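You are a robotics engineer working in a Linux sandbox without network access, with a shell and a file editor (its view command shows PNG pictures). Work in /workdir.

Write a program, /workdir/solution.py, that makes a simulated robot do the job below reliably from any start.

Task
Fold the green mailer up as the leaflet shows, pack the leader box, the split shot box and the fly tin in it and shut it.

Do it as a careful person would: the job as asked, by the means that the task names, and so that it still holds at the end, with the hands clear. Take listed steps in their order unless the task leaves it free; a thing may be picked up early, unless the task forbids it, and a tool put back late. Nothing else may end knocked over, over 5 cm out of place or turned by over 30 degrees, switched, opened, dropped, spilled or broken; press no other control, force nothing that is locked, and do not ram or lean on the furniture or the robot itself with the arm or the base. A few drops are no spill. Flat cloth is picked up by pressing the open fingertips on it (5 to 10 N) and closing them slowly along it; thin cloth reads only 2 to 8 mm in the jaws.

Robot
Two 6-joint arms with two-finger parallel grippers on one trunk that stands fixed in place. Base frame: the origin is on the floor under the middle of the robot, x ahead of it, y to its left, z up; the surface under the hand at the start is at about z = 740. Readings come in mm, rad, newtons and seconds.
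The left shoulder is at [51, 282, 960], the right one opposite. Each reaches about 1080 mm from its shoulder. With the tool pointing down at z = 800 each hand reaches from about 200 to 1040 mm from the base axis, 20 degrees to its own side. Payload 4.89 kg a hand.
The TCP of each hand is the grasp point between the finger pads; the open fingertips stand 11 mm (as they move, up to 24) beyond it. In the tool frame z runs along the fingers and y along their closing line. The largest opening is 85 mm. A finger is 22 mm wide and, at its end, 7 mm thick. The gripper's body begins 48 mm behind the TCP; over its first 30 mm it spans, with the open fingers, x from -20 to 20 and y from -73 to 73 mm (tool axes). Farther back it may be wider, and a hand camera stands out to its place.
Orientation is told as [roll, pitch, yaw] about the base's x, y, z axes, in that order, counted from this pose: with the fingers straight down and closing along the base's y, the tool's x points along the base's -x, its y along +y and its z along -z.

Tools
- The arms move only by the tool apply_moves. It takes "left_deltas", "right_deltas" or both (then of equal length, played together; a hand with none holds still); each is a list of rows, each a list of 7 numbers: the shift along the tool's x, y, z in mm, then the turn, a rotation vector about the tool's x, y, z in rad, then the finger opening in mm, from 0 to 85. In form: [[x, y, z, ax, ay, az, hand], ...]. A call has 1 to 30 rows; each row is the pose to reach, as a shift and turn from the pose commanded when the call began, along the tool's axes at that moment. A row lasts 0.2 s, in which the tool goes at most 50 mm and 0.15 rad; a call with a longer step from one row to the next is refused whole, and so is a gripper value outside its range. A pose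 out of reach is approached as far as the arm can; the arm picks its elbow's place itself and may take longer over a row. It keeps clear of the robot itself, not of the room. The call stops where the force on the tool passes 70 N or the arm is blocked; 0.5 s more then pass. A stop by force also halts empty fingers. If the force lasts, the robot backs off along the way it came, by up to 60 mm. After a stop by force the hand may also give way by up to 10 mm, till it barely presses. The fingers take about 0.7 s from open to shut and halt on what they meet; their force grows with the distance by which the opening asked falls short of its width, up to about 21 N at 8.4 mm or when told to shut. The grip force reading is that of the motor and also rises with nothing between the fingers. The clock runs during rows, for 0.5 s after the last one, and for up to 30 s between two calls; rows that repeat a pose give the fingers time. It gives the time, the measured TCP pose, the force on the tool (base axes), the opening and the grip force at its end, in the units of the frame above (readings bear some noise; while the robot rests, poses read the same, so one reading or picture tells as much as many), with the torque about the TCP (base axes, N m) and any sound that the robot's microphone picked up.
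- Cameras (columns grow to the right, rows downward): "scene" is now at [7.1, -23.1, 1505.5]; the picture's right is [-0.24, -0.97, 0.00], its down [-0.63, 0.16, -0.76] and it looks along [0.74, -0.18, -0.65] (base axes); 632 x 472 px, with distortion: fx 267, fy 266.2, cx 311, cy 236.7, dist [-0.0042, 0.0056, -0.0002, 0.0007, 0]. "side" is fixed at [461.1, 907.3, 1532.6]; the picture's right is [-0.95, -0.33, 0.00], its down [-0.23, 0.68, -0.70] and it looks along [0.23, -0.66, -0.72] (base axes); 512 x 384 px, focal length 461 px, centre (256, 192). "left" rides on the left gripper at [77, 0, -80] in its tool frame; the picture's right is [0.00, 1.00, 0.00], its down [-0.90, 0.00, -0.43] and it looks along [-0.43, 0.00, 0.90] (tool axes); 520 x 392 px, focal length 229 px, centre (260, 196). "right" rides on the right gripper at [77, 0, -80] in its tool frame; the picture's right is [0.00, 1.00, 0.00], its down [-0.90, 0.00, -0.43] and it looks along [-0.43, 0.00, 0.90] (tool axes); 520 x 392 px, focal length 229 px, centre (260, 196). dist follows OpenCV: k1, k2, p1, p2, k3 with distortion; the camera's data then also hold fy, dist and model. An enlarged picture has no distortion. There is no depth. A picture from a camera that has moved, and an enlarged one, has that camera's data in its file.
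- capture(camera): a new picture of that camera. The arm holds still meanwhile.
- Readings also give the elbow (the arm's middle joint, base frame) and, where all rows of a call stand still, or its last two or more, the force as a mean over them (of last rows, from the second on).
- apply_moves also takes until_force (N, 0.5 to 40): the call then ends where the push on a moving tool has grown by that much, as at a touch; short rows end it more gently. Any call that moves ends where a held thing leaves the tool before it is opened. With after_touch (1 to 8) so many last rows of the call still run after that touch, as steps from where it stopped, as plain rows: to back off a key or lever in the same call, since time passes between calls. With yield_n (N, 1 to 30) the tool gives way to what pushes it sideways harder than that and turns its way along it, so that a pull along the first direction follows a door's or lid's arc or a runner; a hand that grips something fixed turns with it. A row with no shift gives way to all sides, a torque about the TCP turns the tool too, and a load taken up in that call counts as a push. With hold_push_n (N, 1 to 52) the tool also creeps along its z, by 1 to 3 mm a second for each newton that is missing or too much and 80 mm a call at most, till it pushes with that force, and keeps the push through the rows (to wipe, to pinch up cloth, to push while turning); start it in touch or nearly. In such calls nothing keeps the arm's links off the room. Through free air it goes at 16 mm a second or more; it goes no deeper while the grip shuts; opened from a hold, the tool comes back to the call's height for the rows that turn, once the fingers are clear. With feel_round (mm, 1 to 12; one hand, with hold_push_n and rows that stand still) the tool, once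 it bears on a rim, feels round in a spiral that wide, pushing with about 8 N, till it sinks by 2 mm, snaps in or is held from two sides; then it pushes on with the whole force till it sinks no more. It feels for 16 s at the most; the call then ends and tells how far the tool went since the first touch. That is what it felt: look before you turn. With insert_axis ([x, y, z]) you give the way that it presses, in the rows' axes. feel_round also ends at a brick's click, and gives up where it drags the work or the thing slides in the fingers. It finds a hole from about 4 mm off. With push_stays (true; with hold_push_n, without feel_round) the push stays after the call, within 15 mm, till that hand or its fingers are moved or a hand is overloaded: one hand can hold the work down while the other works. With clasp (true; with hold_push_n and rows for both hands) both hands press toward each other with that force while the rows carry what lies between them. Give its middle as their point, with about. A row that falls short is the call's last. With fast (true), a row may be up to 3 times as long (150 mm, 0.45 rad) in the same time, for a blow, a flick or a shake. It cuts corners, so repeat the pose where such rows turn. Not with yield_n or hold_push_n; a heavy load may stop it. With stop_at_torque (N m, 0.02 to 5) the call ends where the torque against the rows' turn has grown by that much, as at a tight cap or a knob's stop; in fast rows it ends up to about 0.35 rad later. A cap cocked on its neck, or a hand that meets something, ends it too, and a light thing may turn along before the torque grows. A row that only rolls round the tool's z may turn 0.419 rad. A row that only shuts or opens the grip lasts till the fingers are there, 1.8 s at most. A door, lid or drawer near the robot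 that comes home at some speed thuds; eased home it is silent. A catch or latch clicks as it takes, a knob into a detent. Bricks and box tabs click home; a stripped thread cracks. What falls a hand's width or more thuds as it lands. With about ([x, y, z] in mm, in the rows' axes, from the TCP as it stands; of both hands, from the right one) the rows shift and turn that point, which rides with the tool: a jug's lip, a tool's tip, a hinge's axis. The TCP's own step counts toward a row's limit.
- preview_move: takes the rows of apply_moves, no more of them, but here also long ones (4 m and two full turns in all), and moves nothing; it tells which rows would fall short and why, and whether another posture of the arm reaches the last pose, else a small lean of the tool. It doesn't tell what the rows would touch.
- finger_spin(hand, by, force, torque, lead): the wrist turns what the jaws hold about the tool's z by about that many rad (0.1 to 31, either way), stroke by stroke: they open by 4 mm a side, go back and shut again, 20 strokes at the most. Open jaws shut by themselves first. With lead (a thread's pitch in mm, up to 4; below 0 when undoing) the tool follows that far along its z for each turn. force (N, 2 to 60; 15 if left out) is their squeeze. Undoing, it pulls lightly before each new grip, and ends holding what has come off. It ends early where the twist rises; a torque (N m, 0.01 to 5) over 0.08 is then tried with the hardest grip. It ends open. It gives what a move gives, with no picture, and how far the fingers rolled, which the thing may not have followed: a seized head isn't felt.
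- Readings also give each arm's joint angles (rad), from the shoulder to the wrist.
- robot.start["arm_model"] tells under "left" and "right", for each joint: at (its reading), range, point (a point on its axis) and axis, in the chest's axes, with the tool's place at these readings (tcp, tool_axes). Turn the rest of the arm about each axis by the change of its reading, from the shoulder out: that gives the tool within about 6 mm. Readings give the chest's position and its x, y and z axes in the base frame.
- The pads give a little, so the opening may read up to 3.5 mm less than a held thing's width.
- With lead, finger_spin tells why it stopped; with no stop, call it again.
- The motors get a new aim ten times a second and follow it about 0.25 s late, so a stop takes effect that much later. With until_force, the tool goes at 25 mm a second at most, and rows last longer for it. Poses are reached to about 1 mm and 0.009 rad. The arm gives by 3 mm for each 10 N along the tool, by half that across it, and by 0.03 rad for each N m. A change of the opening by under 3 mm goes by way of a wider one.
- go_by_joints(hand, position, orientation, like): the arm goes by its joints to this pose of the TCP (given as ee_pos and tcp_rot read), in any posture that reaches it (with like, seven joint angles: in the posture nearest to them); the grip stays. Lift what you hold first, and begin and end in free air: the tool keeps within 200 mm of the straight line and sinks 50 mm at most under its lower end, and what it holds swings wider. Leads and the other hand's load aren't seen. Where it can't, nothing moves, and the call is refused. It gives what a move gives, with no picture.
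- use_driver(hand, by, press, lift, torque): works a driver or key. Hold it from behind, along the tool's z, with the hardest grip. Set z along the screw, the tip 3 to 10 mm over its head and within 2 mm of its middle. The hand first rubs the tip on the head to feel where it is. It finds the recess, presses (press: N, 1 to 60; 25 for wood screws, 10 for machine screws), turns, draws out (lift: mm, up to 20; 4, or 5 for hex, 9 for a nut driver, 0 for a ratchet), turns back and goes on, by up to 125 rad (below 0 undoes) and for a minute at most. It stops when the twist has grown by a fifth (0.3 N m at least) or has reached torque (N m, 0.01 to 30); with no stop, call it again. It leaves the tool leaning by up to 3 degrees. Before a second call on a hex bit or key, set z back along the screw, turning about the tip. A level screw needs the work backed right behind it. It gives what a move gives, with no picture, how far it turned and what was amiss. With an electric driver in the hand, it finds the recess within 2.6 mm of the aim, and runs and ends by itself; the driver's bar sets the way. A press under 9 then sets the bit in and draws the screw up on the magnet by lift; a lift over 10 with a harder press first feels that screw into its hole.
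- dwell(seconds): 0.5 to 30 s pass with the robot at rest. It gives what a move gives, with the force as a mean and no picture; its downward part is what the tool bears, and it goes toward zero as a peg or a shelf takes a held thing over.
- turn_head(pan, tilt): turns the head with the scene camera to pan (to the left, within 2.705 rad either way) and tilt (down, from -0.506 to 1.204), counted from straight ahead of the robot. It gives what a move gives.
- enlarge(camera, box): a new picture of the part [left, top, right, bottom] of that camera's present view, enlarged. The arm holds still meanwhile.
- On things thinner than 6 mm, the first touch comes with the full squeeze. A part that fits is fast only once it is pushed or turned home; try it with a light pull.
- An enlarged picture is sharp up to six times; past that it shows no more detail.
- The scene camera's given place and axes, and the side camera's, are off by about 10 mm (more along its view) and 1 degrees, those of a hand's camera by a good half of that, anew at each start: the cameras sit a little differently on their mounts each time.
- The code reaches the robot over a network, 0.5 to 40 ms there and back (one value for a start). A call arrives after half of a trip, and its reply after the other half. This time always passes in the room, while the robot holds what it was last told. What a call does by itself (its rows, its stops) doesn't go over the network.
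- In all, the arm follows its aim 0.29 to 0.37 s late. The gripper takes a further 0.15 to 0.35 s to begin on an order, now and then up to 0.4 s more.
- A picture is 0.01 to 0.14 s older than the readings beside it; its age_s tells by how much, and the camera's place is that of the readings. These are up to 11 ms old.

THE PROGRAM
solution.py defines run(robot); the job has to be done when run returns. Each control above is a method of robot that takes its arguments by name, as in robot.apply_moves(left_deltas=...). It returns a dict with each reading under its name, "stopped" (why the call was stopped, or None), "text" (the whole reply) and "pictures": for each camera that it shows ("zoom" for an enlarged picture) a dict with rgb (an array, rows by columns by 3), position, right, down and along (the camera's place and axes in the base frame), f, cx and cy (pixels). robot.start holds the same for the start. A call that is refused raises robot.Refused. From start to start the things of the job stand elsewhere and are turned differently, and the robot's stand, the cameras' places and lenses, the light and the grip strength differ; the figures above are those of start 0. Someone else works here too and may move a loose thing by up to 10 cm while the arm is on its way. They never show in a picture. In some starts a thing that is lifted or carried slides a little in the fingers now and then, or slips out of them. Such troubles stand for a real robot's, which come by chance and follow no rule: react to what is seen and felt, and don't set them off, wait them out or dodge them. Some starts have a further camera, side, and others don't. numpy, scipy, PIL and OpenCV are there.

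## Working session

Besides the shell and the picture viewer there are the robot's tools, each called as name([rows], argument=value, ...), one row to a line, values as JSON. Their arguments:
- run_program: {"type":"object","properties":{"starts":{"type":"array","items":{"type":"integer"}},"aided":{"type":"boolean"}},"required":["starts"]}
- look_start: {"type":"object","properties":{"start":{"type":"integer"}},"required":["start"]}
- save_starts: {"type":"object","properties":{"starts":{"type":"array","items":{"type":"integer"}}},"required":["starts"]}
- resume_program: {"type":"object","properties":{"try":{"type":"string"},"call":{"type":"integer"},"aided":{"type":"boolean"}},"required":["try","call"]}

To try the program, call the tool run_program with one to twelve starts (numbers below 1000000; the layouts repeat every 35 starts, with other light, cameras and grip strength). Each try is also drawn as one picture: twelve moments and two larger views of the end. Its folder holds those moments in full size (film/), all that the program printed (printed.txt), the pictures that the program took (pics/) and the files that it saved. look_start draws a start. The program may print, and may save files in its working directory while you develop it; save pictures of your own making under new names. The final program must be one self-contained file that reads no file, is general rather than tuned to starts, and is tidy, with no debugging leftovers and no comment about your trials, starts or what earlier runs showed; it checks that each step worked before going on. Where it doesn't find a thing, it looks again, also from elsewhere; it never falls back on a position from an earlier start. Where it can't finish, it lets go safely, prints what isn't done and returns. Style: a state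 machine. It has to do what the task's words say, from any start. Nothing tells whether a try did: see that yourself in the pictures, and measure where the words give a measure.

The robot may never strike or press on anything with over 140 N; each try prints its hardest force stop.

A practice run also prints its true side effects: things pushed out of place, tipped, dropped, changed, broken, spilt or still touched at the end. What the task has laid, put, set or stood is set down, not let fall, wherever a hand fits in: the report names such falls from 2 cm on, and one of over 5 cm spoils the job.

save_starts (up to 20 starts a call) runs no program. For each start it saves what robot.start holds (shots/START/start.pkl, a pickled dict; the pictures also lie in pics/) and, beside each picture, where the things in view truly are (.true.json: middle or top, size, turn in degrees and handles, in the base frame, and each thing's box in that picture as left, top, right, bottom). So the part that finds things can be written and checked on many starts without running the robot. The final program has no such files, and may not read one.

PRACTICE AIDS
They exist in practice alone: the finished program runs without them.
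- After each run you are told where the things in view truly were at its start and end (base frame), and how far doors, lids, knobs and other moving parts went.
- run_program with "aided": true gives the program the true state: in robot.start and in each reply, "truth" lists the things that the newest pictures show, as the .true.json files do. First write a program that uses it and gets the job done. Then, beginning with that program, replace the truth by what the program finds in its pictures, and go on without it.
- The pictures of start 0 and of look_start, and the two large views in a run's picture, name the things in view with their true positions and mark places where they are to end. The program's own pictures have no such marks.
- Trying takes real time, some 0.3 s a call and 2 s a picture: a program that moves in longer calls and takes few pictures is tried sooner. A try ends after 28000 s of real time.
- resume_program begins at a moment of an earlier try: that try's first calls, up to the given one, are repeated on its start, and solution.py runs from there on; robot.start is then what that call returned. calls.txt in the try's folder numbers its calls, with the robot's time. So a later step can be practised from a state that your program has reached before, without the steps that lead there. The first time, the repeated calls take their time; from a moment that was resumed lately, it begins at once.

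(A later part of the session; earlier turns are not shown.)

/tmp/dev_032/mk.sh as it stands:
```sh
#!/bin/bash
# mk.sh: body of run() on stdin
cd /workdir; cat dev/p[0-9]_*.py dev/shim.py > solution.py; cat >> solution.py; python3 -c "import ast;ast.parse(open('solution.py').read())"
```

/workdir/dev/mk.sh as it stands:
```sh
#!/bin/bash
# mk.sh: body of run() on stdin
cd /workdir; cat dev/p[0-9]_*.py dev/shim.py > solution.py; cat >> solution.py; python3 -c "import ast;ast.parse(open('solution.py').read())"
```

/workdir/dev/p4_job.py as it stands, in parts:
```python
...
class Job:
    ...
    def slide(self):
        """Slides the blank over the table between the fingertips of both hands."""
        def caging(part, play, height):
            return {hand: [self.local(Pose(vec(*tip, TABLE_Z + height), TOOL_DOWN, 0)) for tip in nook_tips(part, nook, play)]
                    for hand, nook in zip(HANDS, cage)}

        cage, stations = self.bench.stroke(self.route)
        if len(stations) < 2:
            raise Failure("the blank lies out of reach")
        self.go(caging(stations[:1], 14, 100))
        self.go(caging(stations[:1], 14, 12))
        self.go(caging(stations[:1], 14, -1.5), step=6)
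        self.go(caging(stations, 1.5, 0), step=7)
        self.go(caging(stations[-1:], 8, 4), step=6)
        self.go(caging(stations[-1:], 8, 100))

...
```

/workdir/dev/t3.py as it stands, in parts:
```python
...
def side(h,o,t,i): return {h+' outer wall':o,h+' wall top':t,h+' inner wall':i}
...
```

View /workdir/my/a.png

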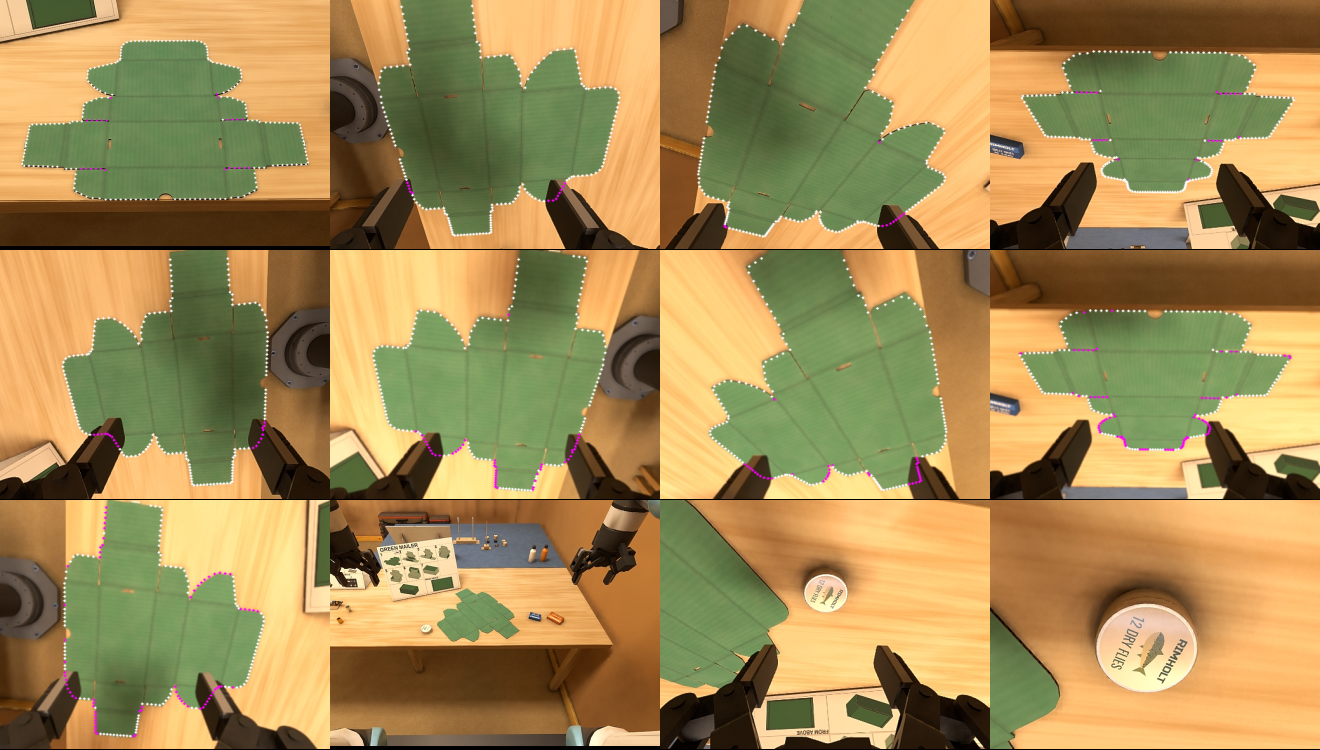

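```bash
cd /workdir && sed -i 's/caging(stations, 1.5, 0), step=7/caging(stations, 1.5, -2), step=7/; s/caging(stations\[:1\], 14, -1.5)/caging(stations[:1], 14, -2)/' dev/p4_job.py; (cat dev/run_a.txt; echo NST=99) | dev/mk.sh
```

```text
(no output)
```

run_program(starts=[45,48,42,61,65,59,53,37], aided=true)

```text
start 45: the program ran to its end; ended at 584 s after 269 calls; force stops 0; side effects: none; picture: runs/039_start45/film.png
truly, at the start (base frame, mm): green mailer middle [653.0, -237.0, 741.0], turned -43.0 degrees; leader box middle [485.0, -360.0, 748.0], turned 27.0 degrees; green mailer inside top [656.0, -234.0, 743.0], turned -43.0 degrees; split shot box middle [600.0, -467.0, 748.0], turned 31.0 degrees; fly tin middle [537.0, 67.0, 749.0], turned 178.0 degrees; green mailer left back ear middle [621.0, -97.0, 741.0], turned to 0.0 degrees (shut 90.0, open 0.0); green mailer left inner wall middle [506.0, -102.0, 741.0], turned to -0.0 degrees (shut 90.0, open 0.0); green mailer left wall top middle [531.0, -125.0, 741.0], turned to -0.0 degrees (shut 90.0, open 0.0); green mailer left lid wing middle [683.0, -41.0, 741.0], turned to 0.0 degrees (shut 90.0, open 0.0); green mailer left outer wall middle [557.0, -149.0, 741.0], turned to -0.0 degrees (shut 90.0, open 0.0); green mailer left front ear middle [511.0, -217.0, 741.0], turned to -0.0 degrees (shut 90.0, open 0.0); green mailer back wall middle [709.0, -175.0, 741.0], turned to -0.0 degrees (shut 90.0, open 0.0); green mailer lid middle [764.0, -115.0, 741.0], turned to -0.0 degrees (shut 90.0, open 0.0); green mailer tuck flap middle [817.0, -58.0, 741.0], turned to -0.0 degrees (shut 90.0, open 0.0); green mailer front wall middle [597.0, -298.0, 741.0],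 turned to 0.0 degrees (shut 90.0, open 0.0); green mailer right front ear middle [684.0, -376.0, 741.0], turned to -0.0 degrees (shut 90.0, open 0.0)
truly, at the end (base frame, mm): green mailer middle [563.0, -3.0, 741.0], turned -87.0 degrees; leader box middle [570.0, -52.0, 751.0], turned 4.0 degrees; green mailer inside top [567.0, -3.0, 743.0], turned -87.0 degrees; split shot box middle [600.0, -467.0, 748.0], turned 31.0 degrees; fly tin middle [575.0, 47.0, 752.0], turned 174.0 degrees; green mailer left lid wing middle [615.0, 110.0, 854.0], turned to 1.2 degrees (shut 90.0, open 0.0); green mailer left inner wall middle [556.0, 116.0, 803.0], turned to 57.8 degrees (shut 90.0, open 0.0); green mailer left wall top middle [555.0, 143.0, 785.0], turned to 54.7 degrees (shut 90.0, open 0.0); green mailer tuck flap middle [627.0, 1.0, 932.0], turned to -0.0 degrees (shut 90.0, open 0.0); green mailer left front ear middle [526.0, 91.0, 773.0], turned to 88.5 degrees (shut 90.0, open 0.0); green mailer left outer wall middle [556.0, 120.0, 762.0], turned to 39.8 degrees (shut 90.0, open 0.0); green mailer left back ear middle [589.0, 98.0, 773.0], turned to 79.9 degrees (shut 90.0, open 0.0); green mailer lid middle [622.0, 1.0, 854.0], turned to 0.9 degrees (shut 90.0, open 0.0); green mailer right lid wing middle [629.0, -109.0, 854.0], turned to 0.0 degrees (shut 90.0, open 0.0); green mailer front wall middle [509.0, -6.0, 773.0], turned to 85.2 degrees (shut 90.0, open 0.0); green mailer right wall top middle [569.0, -98.0, 804.0], turned to 93.8 degrees (shut 90.0, open 0.0)
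truly, parts that move: green mailer left back ear turns from 90 (shut) to 0 (open) degrees: 0 at the start, -10.4 to 150.7 on the way, 79.9 at the end; green mailer left inner wall turns from 90 (shut) to 0 (open) degrees: -0 at the start, -0.1 to 101.2 on the way, 57.8 at the end; green mailer left wall top turns from 90 (shut) to 0 (open) degrees: -0 at the start, -2.7 to 93.3 on the way, 54.7 at the end; green mailer left lid wing turns from 90 (shut) to 0 (open) degrees: 0 at the start, 0 to 9.6 on the way, 1.2 at the end; green mailer left outer wall turns from 90 (shut) to 0 (open) degrees: -0 at the start, -0.1 to 91.4 on the way, 39.8 at the end; green mailer left front ear turns from 90 (shut) to 0 (open) degrees: -0 at the start, -23.3 to 155.8 on the way, 88.5 at the end; green mailer back wall turns from 90 (shut) to 0 (open) degrees: -0 at the start, -0 to 146.3 on the way, 85.7 at the end; green mailer lid turns from 90 (shut) to 0 (open) degrees: -0 at the start, -0 to 1.5 on the way, 0.9 at the end

start 48: the program ran to its end; ended at 540 s after 241 calls; force stops 0; side effects: none; picture: runs/039_start48/film.png
truly, at the start (base frame, mm): green mailer middle [684.0, -109.0, 741.0], turned -145.0 degrees; leader box middle [544.0, -482.0, 748.0], turned -9.0 degrees; green mailer inside top [687.0, -113.0, 743.0], turned -145.0 degrees; split shot box middle [786.0, -548.0, 748.0], turned 166.0 degrees; fly tin middle [535.0, 153.0, 749.0], turned -132.0 degrees; green mailer front wall middle [637.0, -42.0, 741.0], turned to 0.0 degrees (shut 90.0, open 0.0); green mailer left front ear middle [733.0, 25.0, 741.0], turned to -0.0 degrees (shut 90.0, open 0.0); green mailer right inner wall middle [522.0, -224.0, 741.0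], turned to -0.0 degrees (shut 90.0, open 0.0); green mailer right lid wing middle [689.0, -307.0, 741.0], turned to 0.0 degrees (shut 90.0, open 0.0); green mailer right back ear middle [635.0, -244.0, 741.0], turned to 0.0 degrees (shut 90.0, open 0.0); green mailer right wall top middle [550.0, -205.0, 741.0], turned to -0.0 degrees (shut 90.0, open 0.0); green mailer right front ear middle [541.0, -111.0, 741.0], turned to -0.0 degrees (shut 90.0, open 0.0); green mailer left outer wall middle [791.0, -35.0, 741.0], turned to -0.0 degrees (shut 90.0, open 0.0); green mailer right outer wall middle [578.0, -184.0, 741.0], turned to -0.0 degrees (shut 90.0, open 0.0); green mailer left wall top middle [819.0, -14.0, 741.0], turned to -0.0 degrees (shut 90.0, open 0.0); green mailer left inner wall middle [847.0, 5.0, 741.0], turned to -0.0 degrees (shut 90.0, open 0.0)
truly, at the end (base frame, mm): green mailer middle [597.0, -76.0, 741.0], turned -88.0 degrees; leader box middle [544.0, -482.0, 748.0], turned -9.0 degrees; green mailer inside top [601.0, -76.0, 743.0], turned -88.0 degrees; split shot box middle [786.0, -548.0, 748.0], turned 166.0 degrees; fly tin middle [566.0, 267.0, 749.0], turned -130.0 degrees; green mailer left lid wing middle [655.0, 35.0, 854.0], turned to 1.2 degrees (shut 90.0, open 0.0); green mailer left wall top middle [594.0, 19.0, 804.0], turned to 93.3 degrees (shut 90.0, open 0.0); green mailer tuck flap middle [664.0, -74.0, 932.0], turned to -0.0 degrees (shut 90.0, open 0.0); green mailer left front ear middle [563.0, 18.0, 773.0], turned to 89.4 degrees (shut 90.0, open 0.0); green mailer left outer wall middle [594.0, 22.0, 773.0], turned to 89.5 degrees (shut 90.0, open 0.0); green mailer left inner wall middle [594.0, 15.0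, 773.0], turned to 86.0 degrees (shut 90.0, open 0.0); green mailer left back ear middle [626.0, 20.0, 774.0], turned to 89.4 degrees (shut 90.0, open 0.0); green mailer lid middle [658.0, -75.0, 854.0], turned to 0.9 degrees (shut 90.0, open 0.0); green mailer front wall middle [543.0, -78.0, 773.0], turned to 85.0 degrees (shut 90.0, open 0.0); epoxy hardener bottle middle [1270.0, -570.0, 800.0], turned 90.0 degrees; green mailer back wall middle [651.0, -75.0, 773.0], turned to 84.7 degrees (shut 90.0, open 0.0)
truly, parts that move: green mailer front wall turns from 90 (shut) to 0 (open) degrees: 0 at the start, 0 to 145.4 on the way, 85 at the end; green mailer left front ear turns from 90 (shut) to 0 (open) degrees: -0 at the start, -25 to 153.1 on the way, 89.4 at the end; green mailer right inner wall turns from 90 (shut) to 0 (open) degrees: -0 at the start, -0.2 to 99.4 on the way, 85.8 at the end; green mailer right lid wing turns from 90 (shut) to 0 (open) degrees: 0 at the start, 0 to 0 on the way, 0 at the end; green mailer right back ear turns from 90 (shut) to 0 (open) degrees: 0 at the start, -24.4 to 147.1 on the way, 89.4 at the end; green mailer right wall top turns from 90 (shut) to 0 (open) degrees: -0 at the start, -2.4 to 96.4 on the way, 93.5 at the end; green mailer right front ear turns from 90 (shut) to 0 (open) degrees: -0 at the start, -25 to 152.1 on the way, 89.4 at the end; green mailer left outer wall turns from 90 (shut) to 0 (open) degrees: -0 at the start, -0.1 to 91.7 on the way, 89.5 at the end

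start 42: the program ran to its end; ended at 645 s after 296 calls; force stops 1, the hardest at 72 N; side effects: order box right dust is still touched; order box left side is still touched; order box left roll is still touched; order box flap is still touched; order box left dust is still touched; picture: runs/039_start42/film.png
truly, at the start (base frame, mm): green mailer middle [819.0, -82.0, 741.0], turned 146.0 degrees; leader box middle [709.0, -433.0, 748.0], turned -52.0 degrees; green mailer inside top [817.0, -85.0, 743.0], turned 146.0 degrees; split shot box middle [891.0, -367.0, 748.0], turned 75.0 degrees; fly tin middle [674.0, 174.0, 749.0], turned 63.0 degrees; green mailer right inner wall middle [655.0, 30.0, 741.0], turned to -0.0 degrees (shut 90.0, open 0.0); green mailer right wall top middle [683.0, 11.0, 741.0], turned to -0.0 degrees (shut 90.0, open 0.0); green mailer right outer wall middle [712.0, -9.0, 741.0], turned to -0.0 degrees (shut 90.0, open 0.0); green mailer right back ear middle [676.0, -83.0, 741.0], turned to 0.0 degrees (shut 90.0, open 0.0); green mailer right front ear middle [768.0, 52.0, 741.0], turned to -0.0 degrees (shut 90.0, open 0.0); green mailer tuck flap middle [683.0, -282.0, 741.0], turned to -0.0 degrees (shut 90.0, open 0.0); green mailer right lid wing middle [636.0, -156.0, 741.0], turned to 0.0 degrees (shut 90.0, open 0.0); green mailer lid middle [727.0, -218.0, 741.0], turned to -0.0 degrees (shut 90.0, open 0.0)
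truly, at the end (base frame, mm): green mailer middle [691.0, -1.0, 750.0], turned -98.0 degrees; leader box middle [687.0, -46.0, 764.0], turned -7.0 degrees; green mailer inside top [695.0, -1.0, 752.0], turned -98.0 degrees; split shot box middle [681.0, 4.0, 760.0], turned -7.0 degrees; fly tin middle [713.0, 48.0, 756.0], turned 32.0 degrees; green mailer left wall top middle [705.0, 98.0, 804.0], turned to 92.5 degrees (shut 90.0, open 0.0); green mailer right lid wing middle [702.0, -103.0, 863.0], turned to 11.2 degrees (shut 90.0, open 0.0); green mailer left front ear middle [673.0, 100.0, 773.0], turned to 91.0 degrees (shut 90.0, open 0.0); green mailer left outer wall middle [705.0, 99.0, 773.0], turned to 90.4 degrees (shut 90.0, open 0.0); green mailer left inner wall middle [704.0, 92.0, 774.0], turned to 86.8 degrees (shut 90.0, open 0.0); green mailer left lid wing middle [747.0, 109.0, 852.0], turned to -32.6 degrees (shut 90.0, open 0.0); green mailer left back ear middle [734.0, 91.0, 773.0], turned to 90.8 degrees (shut 90.0, open 0.0); green mailer right inner wall middle [675.0, -111.0, 820.0], turned to 55.9 degrees (shut 90.0, open 0.0); green mailer lid middle [721.0, 5.0, 856.0], turned to 33.5 degrees (shut 90.0, open 0.0); green mailer right back ear middle [708.0, -97.0, 790.0], turned to 85.4 degrees (shut 90.0, open 0.0); green mailer right wall top middle [671.0, -140.0, 807.0], turned to 59.7 degrees (shut 90.0, open 0.0)
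truly, parts that move: green mailer right inner wall turns from 90 (shut) to 0 (open) degrees: -0 at the start, -0.2 to 95.5 on the way, 55.9 at the end; green mailer right wall top turns from 90 (shut) to 0 (open) degrees: -0 at the start, -3.1 to 96.1 on the way, 59.7 at the end; green mailer right outer wall turns from 90 (shut) to 0 (open) degrees: -0 at the start, -0.1 to 90.5 on the way, 39.9 at the end; green mailer right back ear turns from 90 (shut) to 0 (open) degrees: 0 at the start, -23.8 to 148.1 on the way, 85.4 at the end; green mailer right front ear turns from 90 (shut) to 0 (open) degrees: -0 at the start, -22.9 to 152.4 on the way, 89.7 at the end; green mailer tuck flap turns from 90 (shut) to 0 (open) degrees: -0 at the start, -0 to -0 on the way, 0 at the end; green mailer right lid wing turns from 90 (shut) to 0 (open) degrees: 0 at the start, 0 to 12.2 on the way, 11.2 at the end; green mailer lid turns from 90 (shut) to 0 (open) degrees: -0 at the start, -0 to 33.8 on the way, 33.5 at the end

start 61: the program ran to its end; ended at 682 s after 321 calls; force stops 0; side effects: order box right inner is still touched; order box right dust is still touched; picture: runs/039_start61/film.png
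truly, at the start (base frame, mm): green mailer middle [623.0, 82.0, 741.0], turned -70.0 degrees; leader box middle [591.0, -262.0, 748.0], turned 134.0 degrees; green mailer inside top [627.0, 83.0, 743.0], turned -70.0 degrees; split shot box middle [777.0, -183.0, 748.0], turned 29.0 degrees; fly tin middle [564.0, 366.0, 749.0], turned -126.0 degrees; green mailer left inner wall middle [554.0, 268.0, 741.0], turned to -0.0 degrees (shut 90.0, open 0.0); green mailer left wall top middle [566.0, 236.0, 741.0], turned to -0.0 degrees (shut 90.0, open 0.0); green mailer left outer wall middle [578.0, 204.0, 741.0], turned to -0.0 degrees (shut 90.0, open 0.0); green mailer left front ear middle [506.0, 164.0, 741.0], turned to -0.0 degrees (shut 90.0, open 0.0); green mailer left back ear middle [659.0, 220.0, 741.0], turned to 0.0 degrees (shut 90.0, open 0.0); green mailer left lid wing middle [739.0, 242.0, 741.0], turned to 0.0 degrees (shut 90.0, open 0.0); green mailer right inner wall middle [692.0, -105.0, 741.0], turned to -0.0 degrees (shut 90.0, open 0.0); green mailer right wall top middle [680.0, -73.0, 741.0], turned to -0.0 degrees (shut 90.0, open 0.0); green mailer front wall middle [545.0, 53.0, 741.0], turned to 0.0 degrees (shut 90.0, open 0.0); green mailer back wall middle [701.0, 111.0, 741.0], turned to -0.0 degrees (shut 90.0, open 0.0); green mailer right outer wall middle [668.0, -40.0, 741.0], turned to -0.0 degrees (shut 90.0, open 0.0)
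truly, at the end (base frame, mm): green mailer middle [642.0, 80.0, 742.0], turned -98.0 degrees; leader box middle [630.0, 20.0, 752.0], turned 168.0 degrees; green mailer inside top [646.0, 79.0, 743.0], turned -98.0 degrees; split shot box middle [625.0, 76.0, 752.0], turned -26.0 degrees; fly tin middle [666.0, 107.0, 752.0], turned -165.0 degrees; green mailer right inner wall middle [626.0, -32.0, 802.0], turned to 48.3 degrees (shut 90.0, open 0.0); green mailer right front ear middle [591.0, -11.0, 776.0], turned to 86.2 degrees (shut 90.0, open 0.0); green mailer right wall top middle [622.0, -61.0, 788.0], turned to 68.0 degrees (shut 90.0, open 0.0); green mailer right outer wall middle [625.0, -40.0, 763.0], turned to 43.9 degrees (shut 90.0, open 0.0); green mailer right lid wing middle [676.0, -36.0, 824.0], turned to 10.7 degrees (shut 90.0, open 0.0); green mailer right back ear middle [679.0, -22.0, 779.0], turned to 88.5 degrees (shut 90.0, open 0.0); green mailer tuck flap middle [639.0, 80.0, 882.0], turned to 1.3 degrees (shut 90.0, open 0.0); green mailer front wall middle [583.0, 88.0, 772.0], turned to 74.9 degrees (shut 90.0, open 0.0); green mailer lid middle [694.0, 72.0, 828.0], turned to 81.2 degrees (shut 90.0, open 0.0); green mailer back wall middle [711.0, 70.0, 767.0], turned to 54.1 degrees (shut 90.0, open 0.0); green mailer left lid wing middle [713.0, 180.0, 831.0], turned to -10.9 degrees (shut 90.0, open 0.0)
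truly, parts that move: green mailer left inner wall turns from 90 (shut) to 0 (open) degrees: -0 at the start, -0.2 to 92.5 on the way, 48.3 at the end; green mailer left wall top turns from 90 (shut) to 0 (open) degrees: -0 at the start, -3.3 to 91.8 on the way, 54.7 at the end; green mailer left outer wall turns from 90 (shut) to 0 (open) degrees: -0 at the start, -0.1 to 92.1 on the way, 52 at the end; green mailer left front ear turns from 90 (shut) to 0 (open) degrees: -0 at the start, -22.3 to 156.4 on the way, 92.1 at the end; green mailer left back ear turns from 90 (shut) to 0 (open) degrees: 0 at the start, -8.4 to 149.7 on the way, 89.1 at the end; green mailer left lid wing turns from 90 (shut) to 0 (open) degrees: 0 at the start, -15 to 8.6 on the way, -10.9 at the end; green mailer right inner wall turns from 90 (shut) to 0 (open) degrees: -0 at the start, -0.1 to 79.9 on the way, 48.3 at the end; green mailer right wall top turns from 90 (shut) to 0 (open) degrees: -0 at the start, -2.9 to 93.5 on the way, 68 at the end

start 65: the program ran to its end; ended at 774 s after 345 calls; force stops 0; side effects: none; picture: runs/039_start65/film.png
truly, at the start (base frame, mm): green mailer middle [732.0, -120.0, 741.0], turned 33.0 degrees; leader box middle [613.0, -334.0, 748.0], turned 64.0 degrees; green mailer inside top [730.0, -116.0, 743.0], turned 33.0 degrees; split shot box middle [799.0, -376.0, 748.0], turned 60.0 degrees; fly tin middle [702.0, 314.0, 749.0], turned 6.0 degrees; green mailer tuck flap middle [602.0, 84.0, 741.0], turned to -0.0 degrees (shut 90.0, open 0.0); green mailer right lid wing middle [737.0, 78.0, 741.0], turned to 0.0 degrees (shut 90.0, open 0.0); green mailer lid middle [644.0, 19.0, 741.0], turned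 to -0.0 degrees (shut 90.0, open 0.0); green mailer left inner wall middle [565.0, -227.0, 741.0], turned to -0.0 degrees (shut 90.0, open 0.0); green mailer left wall top middle [594.0, -209.0, 741.0], turned to -0.0 degrees (shut 90.0, open 0.0); green mailer left front ear middle [677.0, -252.0, 741.0], turned to -0.0 degrees (shut 90.0, open 0.0); green mailer left outer wall middle [623.0, -190.0, 741.0], turned to -0.0 degrees (shut 90.0, open 0.0); green mailer right back ear middle [787.0, 12.0, 741.0], turned to 0.0 degrees (shut 90.0, open 0.0); green mailer back wall middle [688.0, -50.0, 741.0], turned to -0.0 degrees (shut 90.0, open 0.0); green mailer left lid wing middle [551.0, -41.0, 741.0], turned to 0.0 degrees (shut 90.0, open 0.0); green mailer left back ear middle [589.0, -114.0, 741.0], turned to 0.0 degrees (shut 90.0, open 0.0)
truly, at the end (base frame, mm): green mailer middle [652.0, 5.0, 741.0], turned -90.0 degrees; leader box middle [612.0, -335.0, 748.0], turned 64.0 degrees; green mailer inside top [656.0, 5.0, 743.0], turned -90.0 degrees; split shot box middle [643.0, 6.0, 751.0], turned 0.0 degrees; fly tin middle [668.0, 59.0, 752.0], turned -11.0 degrees; green mailer left lid wing middle [649.0, 91.0, 816.0], turned to 94.7 degrees (shut 90.0, open 0.0); green mailer right lid wing middle [649.0, -79.0, 816.0], turned to 97.5 degrees (shut 90.0, open 0.0); green mailer left wall top middle [652.0, 101.0, 804.0], turned to 92.0 degrees (shut 90.0, open 0.0); green mailer right wall top middle [652.0, -90.0, 804.0], turned to 91.9 degrees (shut 90.0, open 0.0); green mailer tuck flap middle [595.0, 5.0, 856.0], turned to 53.4 degrees (shut 90.0, open 0.0); green mailer left front ear middle [620.0, 101.0, 773.0], turned to 89.4 degrees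 (shut 90.0, open 0.0); green mailer right front ear middle [621.0, -90.0, 773.0], turned to 89.7 degrees (shut 90.0, open 0.0); green mailer left outer wall middle [652.0, 104.0, 773.0], turned to 89.6 degrees (shut 90.0, open 0.0); green mailer right outer wall middle [652.0, -93.0, 773.0], turned to 89.6 degrees (shut 90.0, open 0.0); green mailer left inner wall middle [652.0, 97.0, 774.0], turned to 87.3 degrees (shut 90.0, open 0.0); green mailer right inner wall middle [652.0, -86.0, 774.0], turned to 87.4 degrees (shut 90.0, open 0.0)
truly, parts that move: green mailer tuck flap turns from 90 (shut) to 0 (open) degrees: -0 at the start, -0 to 115.7 on the way, 53.4 at the end; green mailer right lid wing turns from 90 (shut) to 0 (open) degrees: 0 at the start, 0 to 167.5 on the way, 97.5 at the end; green mailer lid turns from 90 (shut) to 0 (open) degrees: -0 at the start, -3.6 to 85.3 on the way, 52.3 at the end; green mailer left inner wall turns from 90 (shut) to 0 (open) degrees: -0 at the start, -0.1 to 101.4 on the way, 87.3 at the end; green mailer left wall top turns from 90 (shut) to 0 (open) degrees: -0 at the start, -3.2 to 94.3 on the way, 92 at the end; green mailer left front ear turns from 90 (shut) to 0 (open) degrees: -0 at the start, -25.2 to 154.6 on the way, 89.4 at the end; green mailer left outer wall turns from 90 (shut) to 0 (open) degrees: -0 at the start, -0.1 to 90.9 on the way, 89.6 at the end; green mailer right back ear turns from 90 (shut) to 0 (open) degrees: 0 at the start, -24.5 to 147.4 on the way, 89.5 at the end

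start 59: the program ran to its end; ended at 754 s after 343 calls; force stops 0; side effects: none; picture: runs/039_start59/film.png
truly, at the start (base frame, mm): green mailer middle [544.0, 1.0, 741.0], turned -82.0 degrees; leader box middle [688.0, -179.0, 748.0], turned 113.0 degrees; green mailer inside top [548.0, 1.0, 743.0], turned -82.0 degrees; split shot box middle [504.0, -317.0, 748.0], turned 64.0 degrees; fly tin middle [630.0, 387.0, 749.0], turned -95.0 degrees; green mailer left wall top middle [522.0, 164.0, 741.0], turned to -0.0 degrees (shut 90.0, open 0.0); green mailer left outer wall middle [526.0, 129.0, 741.0], turned to -0.0 degrees (shut 90.0, open 0.0); green mailer left inner wall middle [517.0, 198.0, 741.0], turned to -0.0 degrees (shut 90.0, open 0.0); green mailer left back ear middle [609.0, 128.0, 741.0], turned to 0.0 degrees (shut 90.0, open 0.0); green mailer left front ear middle [447.0, 106.0, 741.0], turned to -0.0 degrees (shut 90.0, open 0.0); green mailer left lid wing middle [692.0, 132.0, 741.0], turned to 0.0 degrees (shut 90.0, open 0.0); green mailer back wall middle [627.0, 12.0, 741.0], turned to -0.0 degrees (shut 90.0, open 0.0); green mailer right inner wall middle [572.0, -196.0, 741.0], turned to -0.0 degrees (shut 90.0, open 0.0); green mailer front wall middle [462.0, -11.0, 741.0], turned to 0.0 degrees (shut 90.0, open 0.0); green mailer right wall top middle [567.0, -163.0, 741.0], turned to -0.0 degrees (shut 90.0, open 0.0); green mailer lid middle [707.0, 23.0, 741.0], turned to -0.0 degrees (shut 90.0, open 0.0)
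truly, at the end (base frame, mm): green mailer middle [575.0, 20.0, 741.0], turned -87.0 degrees; leader box middle [578.0, -28.0, 751.0], turned -177.0 degrees; green mailer inside top [579.0, 20.0, 743.0], turned -87.0 degrees; split shot box middle [566.0, 21.0, 751.0], turned 4.0 degrees; fly tin middle [588.0, 73.0, 752.0], turned -115.0 degrees; green mailer left wall top middle [570.0, 115.0, 805.0], turned to 90.2 degrees (shut 90.0, open 0.0); green mailer right wall top middle [580.0, -75.0, 804.0], turned to 91.8 degrees (shut 90.0, open 0.0); green mailer left front ear middle [538.0, 113.0, 774.0], turned to 89.4 degrees (shut 90.0, open 0.0); green mailer right front ear middle [548.0, -77.0, 774.0], turned to 89.7 degrees (shut 90.0, open 0.0); green mailer left outer wall middle [570.0, 118.0, 773.0], turned to 89.6 degrees (shut 90.0, open 0.0); green mailer left lid wing middle [572.0, 105.0, 779.0], turned to 94.5 degrees (shut 90.0, open 0.0); green mailer right outer wall middle [580.0, -78.0, 773.0], turned to 89.6 degrees (shut 90.0, open 0.0); green mailer right lid wing middle [581.0, -64.0, 779.0], turned to 98.0 degrees (shut 90.0, open 0.0); green mailer left inner wall middle [570.0, 111.0, 774.0], turned to 89.1 degrees (shut 90.0, open 0.0); green mailer right inner wall middle [579.0, -71.0, 774.0], turned to 87.6 degrees (shut 90.0, open 0.0); green mailer left back ear middle [598.0, 116.0, 771.0], turned to 89.5 degrees (shut 90.0, open 0.0)
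truly, parts that move: green mailer left wall top turns from 90 (shut) to 0 (open) degrees: -0 at the start, -3.1 to 93.1 on the way, 90.2 at the end; green mailer left outer wall turns from 90 (shut) to 0 (open) degrees: -0 at the start, -0 to 91.9 on the way, 89.6 at the end; green mailer left inner wall turns from 90 (shut) to 0 (open) degrees: -0 at the start, -0.2 to 109.9 on the way, 89.1 at the end; green mailer left back ear turns from 90 (shut) to 0 (open) degrees: 0 at the start, -11.1 to 150 on the way, 89.5 at the end; green mailer left front ear turns from 90 (shut) to 0 (open) degrees: -0 at the start, -22.7 to 154.3 on the way, 89.4 at the end; green mailer left lid wing turns from 90 (shut) to 0 (open) degrees: 0 at the start, 0 to 159.8 on the way, 94.5 at the end; green mailer back wall turns from 90 (shut) to 0 (open) degrees: -0 at the start, -0 to 146.6 on the way, 91.2 at the end; green mailer right inner wall turns from 90 (shut) to 0 (open) degrees: -0 at the start, -0.2 to 109.5 on the way, 87.6 at the end

start 53: the program ran to its end; ended at 750 s after 345 calls; force stops 0; side effects: none; picture: runs/039_start53/film.png
truly, at the start (base frame, mm): green mailer middle [732.0, 24.0, 741.0], turned -163.0 degrees; leader box middle [728.0, -404.0, 748.0], turned 125.0 degrees; green mailer inside top [733.0, 20.0, 743.0], turned -163.0 degrees; split shot box middle [891.0, -374.0, 748.0], turned -62.0 degrees; fly tin middle [598.0, 160.0, 749.0], turned -34.0 degrees; green mailer right front ear middle [596.0, 68.0, 741.0], turned to -0.0 degrees (shut 90.0, open 0.0); green mailer front wall middle [708.0, 103.0, 741.0], turned to 0.0 degrees (shut 90.0, open 0.0); green mailer right outer wall middle [608.0,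 -14.0, 741.0], turned to -0.0 degrees (shut 90.0, open 0.0); green mailer right wall top middle [574.0, -24.0, 741.0], turned to -0.0 degrees (shut 90.0, open 0.0); green mailer right inner wall middle [542.0, -34.0, 741.0], turned to -0.0 degrees (shut 90.0, open 0.0); green mailer right lid wing middle [675.0, -165.0, 741.0], turned to 0.0 degrees (shut 90.0, open 0.0); green mailer right back ear middle [643.0, -88.0, 741.0], turned to 0.0 degrees (shut 90.0, open 0.0); green mailer left front ear middle [821.0, 137.0, 741.0], turned to -0.0 degrees (shut 90.0, open 0.0); green mailer tuck flap middle [803.0, -207.0, 741.0], turned to -0.0 degrees (shut 90.0, open 0.0); green mailer back wall middle [756.0, -55.0, 741.0], turned to -0.0 degrees (shut 90.0, open 0.0); green mailer lid middle [780.0, -133.0, 741.0], turned to -0.0 degrees (shut 90.0, open 0.0)
truly, at the end (base frame, mm): green mailer middle [700.0, 3.0, 741.0], turned -90.0 degrees; leader box middle [702.0, -46.0, 751.0], turned -179.0 degrees; green mailer inside top [704.0, 3.0, 743.0], turned -90.0 degrees; split shot box middle [874.0, -323.0, 748.0], turned -59.0 degrees; fly tin middle [717.0, 55.0, 752.0], turned -63.0 degrees; green mailer left lid wing middle [697.0, 86.0, 816.0], turned to 98.5 degrees (shut 90.0, open 0.0); green mailer right lid wing middle [696.0, -81.0, 816.0], turned to 98.0 degrees (shut 90.0, open 0.0); green mailer left wall top middle [700.0, 98.0, 805.0], turned to 90.2 degrees (shut 90.0, open 0.0); green mailer right wall top middle [699.0, -93.0, 804.0], turned to 91.9 degrees (shut 90.0, open 0.0); green mailer tuck flap middle [644.0, 3.0, 854.0], turned to 57.2 degrees (shut 90.0, open 0.0); green mailer right front ear middle [667.0, -92.0, 773.0], turned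 to 89.7 degrees (shut 90.0, open 0.0); green mailer left front ear middle [669.0, 98.0, 773.0], turned to 89.4 degrees (shut 90.0, open 0.0); green mailer left outer wall middle [700.0, 101.0, 773.0], turned to 89.6 degrees (shut 90.0, open 0.0); green mailer right outer wall middle [699.0, -96.0, 773.0], turned to 89.6 degrees (shut 90.0, open 0.0); green mailer left inner wall middle [700.0, 94.0, 774.0], turned to 89.1 degrees (shut 90.0, open 0.0); green mailer right inner wall middle [699.0, -89.0, 774.0], turned to 87.4 degrees (shut 90.0, open 0.0)
truly, parts that move: green mailer right front ear turns from 90 (shut) to 0 (open) degrees: -0 at the start, -24.2 to 153.2 on the way, 89.7 at the end; green mailer front wall turns from 90 (shut) to 0 (open) degrees: 0 at the start, 0 to 145.2 on the way, 84.9 at the end; green mailer right outer wall turns from 90 (shut) to 0 (open) degrees: -0 at the start, -0.1 to 90.6 on the way, 89.6 at the end; green mailer right wall top turns from 90 (shut) to 0 (open) degrees: -0 at the start, -2.4 to 94.9 on the way, 91.9 at the end; green mailer right inner wall turns from 90 (shut) to 0 (open) degrees: -0 at the start, -0.2 to 109.4 on the way, 87.4 at the end; green mailer right lid wing turns from 90 (shut) to 0 (open) degrees: 0 at the start, 0 to 166.4 on the way, 98 at the end; green mailer right back ear turns from 90 (shut) to 0 (open) degrees: 0 at the start, -24.1 to 148.2 on the way, 89.5 at the end; green mailer left front ear turns from 90 (shut) to 0 (open) degrees: -0 at the start, -24.2 to 156.6 on the way, 89.4 at the end

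start 37: the program ran to its end; ended at 575 s after 251 calls; force stops 0; side effects: none; picture: runs/039_start37/film.png
truly, at the start (base frame, mm): green mailer middle [805.0, -32.0, 741.0], turned 80.0 degrees; leader box middle [713.0, -408.0, 748.0], turned -128.0 degrees; green mailer inside top [801.0, -32.0, 743.0], turned 80.0 degrees; split shot box middle [834.0, -323.0, 748.0], turned 2.0 degrees; fly tin middle [583.0, 183.0, 749.0], turned 17.0 degrees; green mailer left lid wing middle [624.0, -113.0, 741.0], turned to 0.0 degrees (shut 90.0, open 0.0); green mailer left inner wall middle [770.0, -228.0, 741.0], turned to -0.0 degrees (shut 90.0, open 0.0); green mailer left back ear middle [704.0, -134.0, 741.0], turned to 0.0 degrees (shut 90.0, open 0.0); green mailer left wall top middle [776.0, -195.0, 741.0], turned to -0.0 degrees (shut 90.0, open 0.0); green mailer right lid wing middle [662.0, 104.0, 741.0], turned to 0.0 degrees (shut 90.0, open 0.0); green mailer left outer wall middle [782.0, -161.0, 741.0], turned to -0.0 degrees (shut 90.0, open 0.0); green mailer tuck flap middle [566.0, 9.0, 741.0], turned to -0.0 degrees (shut 90.0, open 0.0); green mailer lid middle [642.0, -4.0, 741.0], turned to -0.0 degrees (shut 90.0, open 0.0); green mailer right back ear middle [744.0, 97.0, 741.0], turned to 0.0 degrees (shut 90.0, open 0.0); green mailer back wall middle [723.0, -18.0, 741.0], turned to -0.0 degrees (shut 90.0, open 0.0); green mailer left front ear middle [865.0, -162.0, 741.0], turned to -0.0 degrees (shut 90.0, open 0.0)
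truly, at the end (base frame, mm): green mailer middle [648.0, 2.0, 741.0], turned -87.0 degrees; leader box middle [713.0, -408.0, 748.0], turned -128.0 degrees; green mailer inside top [652.0, 3.0, 743.0], turned -87.0 degrees; split shot box middle [834.0, -323.0, 748.0], turned 2.0 degrees; fly tin middle [617.0, 338.0, 749.0], turned 9.0 degrees; green mailer left lid wing middle [702.0, 116.0, 854.0], turned to 1.2 degrees (shut 90.0, open 0.0); green mailer left wall top middle [643.0, 98.0, 804.0], turned to 92.4 degrees (shut 90.0, open 0.0); green mailer right lid wing middle [714.0, -104.0, 854.0], turned to 0.0 degrees (shut 90.0, open 0.0); green mailer tuck flap middle [714.0, 6.0, 932.0], turned to 0.0 degrees (shut 90.0, open 0.0); green mailer left front ear middle [611.0, 96.0, 773.0], turned to 89.4 degrees (shut 90.0, open 0.0); green mailer left outer wall middle [643.0, 101.0, 773.0], turned to 89.5 degrees (shut 90.0, open 0.0); green mailer left inner wall middle [643.0, 94.0, 774.0], turned to 86.9 degrees (shut 90.0, open 0.0); green mailer right wall top middle [653.0, -93.0, 804.0], turned to 94.0 degrees (shut 90.0, open 0.0); green mailer left back ear middle [675.0, 99.0, 773.0], turned to 89.4 degrees (shut 90.0, open 0.0); green mailer right outer wall middle [653.0, -96.0, 773.0], turned to 89.5 degrees (shut 90.0, open 0.0); green mailer lid middle [709.0, 6.0, 854.0], turned to 1.0 degrees (shut 90.0, open 0.0)
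truly, parts that move: green mailer left lid wing turns from 90 (shut) to 0 (open) degrees: 0 at the start, 0 to 8 on the way, 1.2 at the end; green mailer left inner wall turns from 90 (shut) to 0 (open) degrees: -0 at the start, -0.2 to 100.4 on the way, 86.9 at the end; green mailer left back ear turns from 90 (shut) to 0 (open) degrees: 0 at the start, -10.1 to 152.5 on the way, 89.4 at the end; green mailer left wall top turns from 90 (shut) to 0 (open) degrees: -0 at the start, -3.2 to 92.7 on the way, 92.4 at the end; green mailer right lid wing turns from 90 (shut) to 0 (open) degrees: 0 at the start, 0 to 0 on the way, 0 at the end; green mailer left outer wall turns from 90 (shut) to 0 (open) degrees: -0 at the start, -0.1 to 92 on the way, 89.5 at the end; green mailer tuck flap turns from 90 (shut) to 0 (open) degrees: -0 at the start, -0 to -0 on the way, 0 at the end; green mailer lid turns from 90 (shut) to 0 (open) degrees: -0 at the start, -0 to 3.5 on the way, 1 at the end
```

```bash
cd /workdir; for d in $(ls -d runs/* | sort -V | tail -8); do echo $d; grep '^>>' $d/log.txt | grep -v '>> close\|>> survey' | sed -E 's/^>> (after )?//; s/\[ *([-0-9]+)\.[0-9]* +([-0-9]+)\.[0-9]* +([-0-9]+)\.[0-9]* *\] /@\1,\2,\3 /; s/^([a-z])[a-z]*_([a-z])[a-z_]* ?([lr]?)[a-z]*/\1\2\3/' | tr '\n' ';'; echo; done
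```

```text
runs/039_start37
calib [0.1 0.4 0.5];calibrate @638,0,-89 ;rf@639,0,-90 F=86 lfe=-12 rfe=-12;rb@634,3,-87 B=85 lbe=-10 rbe=5;fer @635,3,-86 F=80 B=79 rfe=93 rbe=89;fel @637,3,-87 lfe=92 lbe=91;sw@639,3,-87 F=87 lid=4;rsr @640,1,-86 B=86 row=47 riw=22;ctr @642,1,-87 row=51 rwt=55 riw=27;str @643,0,-86 row=90 rwt=94 riw=85 rfe=89;rsl @644,1,-86 low=46 liw=24;ctl @646,1,-87 low=52 lwt=48;stl @648,2,-87 low=90 lwt=92 liw=87;FAIL a hand was held up on its way;
runs/039_start42
calib [ 0.5 -0.3  0.3];calibrate @682,-1,-90 ;rf@684,-1,-91 F=86 lfe=-10 rfe=-10;rb@684,0,-90 B=85 lbe=-11 rbe=5;fer @685,0,-90 F=80 B=80 rfe=91 rbe=88;fel @686,0,-90 lfe=92 lbe=89;sw@687,0,-90 F=86;rsr @688,-0,-90 B=86 row=47 riw=23;ctr @687,-1,-90 row=51 rwt=56 riw=26;str @689,-1,-90 riw=53;rsl @690,-3,-90 low=45 lwt=7 liw=20 row=40 rbe=82;ctl @691,-4,-90 low=51 lwt=53 lbe=96;stl @693,-4,-90 low=90 lwt=93 liw=86 lfe=89 lbe=89;pack leader box @693,-4,-90 ;pack fly tin @693,-4,-90 ;pack split shot box @693,-4,-90 ;FAIL a hand was held up on its way;
runs/039_start45
calib [0.8 0.3 0.5];calibrate @557,-3,-90 ;rf@558,-3,-90 F=86 lfe=-10 rfe=-10;rb@553,-3,-87 B=86 lbe=-10 rbe=5;fer @553,-3,-86 F=81 B=80 rfe=90 rbe=88;fel @555,-3,-87 lfe=92 lbe=90;sw@555,-4,-87 F=86;rsr @556,-4,-86 B=86 row=47 riw=24;ctr @558,-4,-86 row=51 rwt=56 riw=28;str @559,-4,-86 row=90 rwt=94 riw=85;rsl @560,-4,-86 low=47 liw=24;ctl @562,-4,-86 low=52 lwt=50;stl @563,-3,-86 liw=58;pack leader box @563,-3,-86 ;pack fly tin @563,-3,-86 low=40 lwt=55 lbe=80;FAIL a hand was held up on its way;
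runs/039_start48
calib [-0.1  1.1  0.1];calibrate @591,-76,-91 ;rf@593,-76,-91 F=86 lfe=-11 rfe=-11;rb@588,-74,-87 B=86 lbe=-11 rbe=5;fer @589,-74,-87 F=80 B=80 rfe=90 rbe=88;fel @590,-74,-88 lfe=91 lbe=91;sw@590,-74,-88 F=86;rsr @591,-75,-88 B=86 row=47 riw=23;ctr @591,-76,-88 row=51 rwt=56 riw=27;str @591,-76,-88 row=90 rwt=94 riw=86;rsl @594,-76,-88 low=47 liw=23;ctl @595,-77,-88 low=52 lwt=49 liw=25;stl @597,-76,-88 low=90 lwt=93 liw=86;FAIL a hand was held up on its way;
runs/039_start53
calib [-0.3 -0.7  0.1];calibrate @683,-1,-91 ;rf@685,-1,-91 F=86 lfe=-10 rfe=-10;rb@683,0,-90 B=85 lbe=-11 rbe=5;fer @684,-0,-90 F=80 B=80 rfe=91 rbe=88;fel @687,-1,-90 lfe=93 lbe=89;sw@687,0,-91 F=86;rsr @688,-0,-90 B=86 row=47 riw=23;ctr @689,-1,-90 row=51 rwt=55 riw=26;str @692,-1,-90 row=90 rwt=93 riw=86;rsl @694,-1,-90 low=47 liw=24;ctl @695,-1,-90 low=52 lwt=48;stl @697,-1,-90 low=90 lwt=92 liw=87 lfe=89;pack leader box @697,0,-90 ;pack fly tin @697,0,-90 ;pack split shot box @697,0,-90 ;fwr @698,-0,-90 llw=-2 rlw=98;fwl @698,0,-90 llw=99;ffl @699,1,-90 B=86 lid=2 T=66;sll @699,2,-90 B=91 lid=52 T=57;
runs/039_start59
calib [-1.   0.5  0.2];calibrate @560,15,-88 ;rf@562,15,-88 F=86 lfe=-10 rfe=-10;rb@561,17,-88 B=85 lbe=-11 rbe=5;fer @561,17,-87 F=80 B=79 rfe=91 rbe=88;fel @562,17,-88 lfe=92 lbe=89;sw@563,17,-88 F=86;rsr @564,16,-88 B=86 row=47 riw=23;ctr @565,15,-88 row=52 rwt=51;str @568,14,-87 row=90 rwt=92 riw=87;rsl @568,16,-87 low=47 liw=23;ctl @570,17,-87 low=52 lwt=49;stl @571,18,-87 low=90 lwt=92 liw=87;pack leader box @571,18,-87 ;pack fly tin @571,18,-87 ;pack split shot box @571,18,-87 ;fwr @572,17,-87 rlw=98;fwl @573,18,-87 llw=95;ffl @574,19,-87 lid=2 T=65;sll @575,20,-87 B=91 lid=91 T=88;
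runs/039_start61
calib [-0.3  0.8 -0.4];calibrate @631,9,-88 ;rf@633,9,-88 F=86 lfe=-9 rfe=-9;rb@630,11,-86 B=86 lbe=-8 rbe=5;fer @632,11,-85 F=80 B=80 rfe=93 rbe=87;fel @634,11,-85 lfe=91 lbe=89;sw@634,11,-85 F=86;rsr @635,10,-85 B=85 row=47 riw=23;ctr @635,10,-85 row=51 rwt=55 riw=26;str @637,9,-85 riw=47 rfe=87;rsl @638,8,-85 low=46 liw=25 row=40 rbe=79;ctl @639,8,-85 low=52 lwt=49 lbe=112;stl @641,8,-85 lwt=53 liw=52 lbe=89;pack leader box @641,8,-85 row=45;pack fly tin @640,8,-85 low=40 lbe=78;pack split shot box @641,8,-85 row=49;fwr @634,76,-103 F=75 B=77 lid=31 low=52 liw=48 lfe=92 lbe=89 llw=-15 rlw=5;fwl @638,79,-100 B=54 lid=47 llw=-11 row=46 rbe=87;FAIL a hand was held up on its way;
runs/039_start65
calib [-0.  -0.8 -0.2];calibrate @633,-0,-89 ;rf@634,0,-89 F=86 lfe=-11 rfe=-11;rb@635,2,-90 B=86 rbe=5;fer @636,2,-89 F=81 B=80 lbe=-12 rfe=92 rbe=87;fel @638,2,-90 lfe=92 lbe=90;sw@638,2,-90 F=87;rsr @637,1,-90 B=87 row=47 riw=23;ctr @638,1,-90 row=51 rwt=55 riw=27;str @639,1,-90 row=90 rwt=93 riw=86 rfe=89;rsl @641,1,-90 low=47 liw=23;ctl @642,2,-90 low=51 lwt=55 liw=27;stl @646,2,-90 low=90 lwt=93 liw=86 lfe=89;pack leader box @646,2,-90 ;pack fly tin @646,2,-90 ;pack split shot box @646,2,-90 ;fwr @647,1,-90 llw=-2 rlw=98;fwl @648,3,-90 llw=95;ffl @650,4,-90 lid=1 T=65;sll @652,5,-90 B=91 lid=52 T=53;
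```

```bash
cd /workdir
for s in 37 45 48; do grep -B3 FAIL runs/039_start$s/log.txt | cut -c1-330; done; for s in 61 42 65; do echo $s; sed -n '/== roll_side right/,/== observe/p' runs/039_start$s/log.txt | sed -n '5,15p' | cut -c1-150; done; echo 45;  sed -n '/== roll_side left/,/== observe/p' runs/039_start45/log.txt | sed -n '5,15p' | cut -c1-150
```

```text
>> after seat_tab left [648.    2.4 -87.1] low=90 lwt=92 liw=87
== pack leader box real 808
 250 t575 R(327,7,148.8)g76 |  right hand out of reach, approached as far as the arm can: row 15 (row 15: joint 6 at its end (1 is at the shoulder); short by 11.0 mm and 0.122 rad)
>> FAIL a hand was held up on its way
>> after pack fly tin [563.2  -3.  -86.7] low=40 lwt=55 lbe=80
== pack split shot box real 806
 268 t584 R(369,-16,144.9)g64 |  right hand out of reach, approached as far as the arm can: row 14 (row 14: joint 6 at its end (1 is at the shoulder); short by 18.0 mm and 0.14 rad)
>> FAIL a hand was held up on its way
>> after seat_tab left [597.  -76.4 -88.2] low=90 lwt=93 liw=86
== pack leader box real 790
 240 t540 R(551,374,114.3)g76 |  right hand out of reach, approached as far as the arm can: row 20 (row 20: joint 3 at its end (1 is at the shoulder); short by 37.0 mm and 0.14 rad)
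>> FAIL a hand was held up on its way
61
 179 t402 R(79,-1,49.6)g39 fR(2,0,-1) | rbe=94 rfe=95 riw=38 row=91 rwt=86
 180 t404 R(81,-1,42.0)g38 | B=84 rbe=89 rfe=92 riw=44 row=89 rwt=90 stopped in row 4 (right hand): HELD
 181 t406 L(-35,2,3.7)g0 fL(-7,-4,33) R(82,-3,31.6)g36 fR(2,-2,0) | riw=52 rwt=93
 182 t410 | 
 183 t412 R(90,-2,30.4)g20 fR(-5,-1,5) | rfe=89 riw=76 rwt=89
 184 t414 R(91,-2,30.4)g20 fR(-3,-4,22) | riw=78 rwt=87
 185 t417 | riw=80
 186 t419 R(95,-4,86.1)g24 | M=(638,9,-85,0) rbe=87 riw=48 row=56 rwt=56
== seat_tab right real 625
 187 t422 R(94,-11,87.1)g0 | row=51
 188 t425 R(92,-10,67.1)g0 fR(-2,-5,21) | rbe=91 rfe=91 riw=66 row=53 rwt=52
42
 178 t419 R(80,-1,48.0)g40 | riw=38 row=89 rwt=87
 179 t420 fL(-0,-1,4) R(82,-0,38.5)g36 | riw=45 rwt=94 stopped in row 4 (right hand): HELD
 180 t421 L(-35,2,3.5)g0 fL(-6,-7,29) R(82,-2,32.2)g36 fR(-0,-0,3) | B=85 riw=48 rwt=96
 181 t426 | rfe=89
 182 t429 R(91,-2,30.5)g19 fR(-2,2,5) | riw=82 rwt=85
 183 t430 R(91,-2,30.6)g18 fR(-4,-2,24) | riw=84 rwt=83
 184 t433 | riw=87 rwt=81
 185 t436 R(94,-2,86.4)g24 | riw=96 rwt=76
== seat_tab right real 604
 186 t439 R(96,-11,87.4)g0 | M=(690,-1,-90,0) riw=53 row=51 rwt=57
 187 t441 R(93,-10,66.5)g0 fR(-2,-8,20) | rbe=92 rfe=92 riw=68 row=53 rwt=51
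65
 167 t402 R(79,0,49.1)g44 | riw=39 row=89 rwt=84
 168 t404 R(82,-1,29.5)g35 fR(4,-2,1) | rbe=90 rfe=90 riw=50 rwt=96
 169 t409 | 
 170 t412 R(93,-0,30.2)g14 fR(-2,3,4) | riw=100 rwt=73
 171 t413 R(95,0,30.3)g9 fR(3,-3,24) | riw=110 rwt=70
 172 t416 | 
 173 t419 R(95,1,83.6)g24 | riw=103 rwt=76
== seat_tab right real 651
 174 t422 R(96,-9,86.5)g0 | 
 175 t424 R(95,-8,65.3)g0 fR(0,-5,24) | riw=86 rwt=93 heard: click
 176 t426 | 
45
 220 t505 L(-79,0,47.8)g40 fR(1,-2,4) | M=(563,-4,-87,0) lbe=92 liw=45 low=90 lwt=81 stopped in row 15 (left hand): HELD
 221 t506 L(-80,-1,48.2)g40 fL(-1,1,1) R(36,4,3.7)g0 fR(7,-2,32) | lbe=90
 222 t508 L(-81,-1,30.7)g37 fL(-2,-1,3) | liw=50 lwt=93
 223 t512 | 
 224 t514 L(-91,-1,28.3)g20 fL(7,-1,3) | lfe=89 liw=80 lwt=86
 225 t516 L(-92,-1,28.6)g18 fL(4,-2,24) | liw=88 lwt=81
 226 t519 | liw=90 lwt=79
 227 t522 L(-94,-3,84.3)g24 | liw=101 lwt=72
== seat_tab left real 739
 228 t525 L(-95,-10,85.5)g0 | liw=58 lwt=54
 229 t527 L(-92,-9,66.0)g0 fL(4,-5,25) fR(2,-1,30) | lfe=95 liw=74 low=56 lwt=44
```

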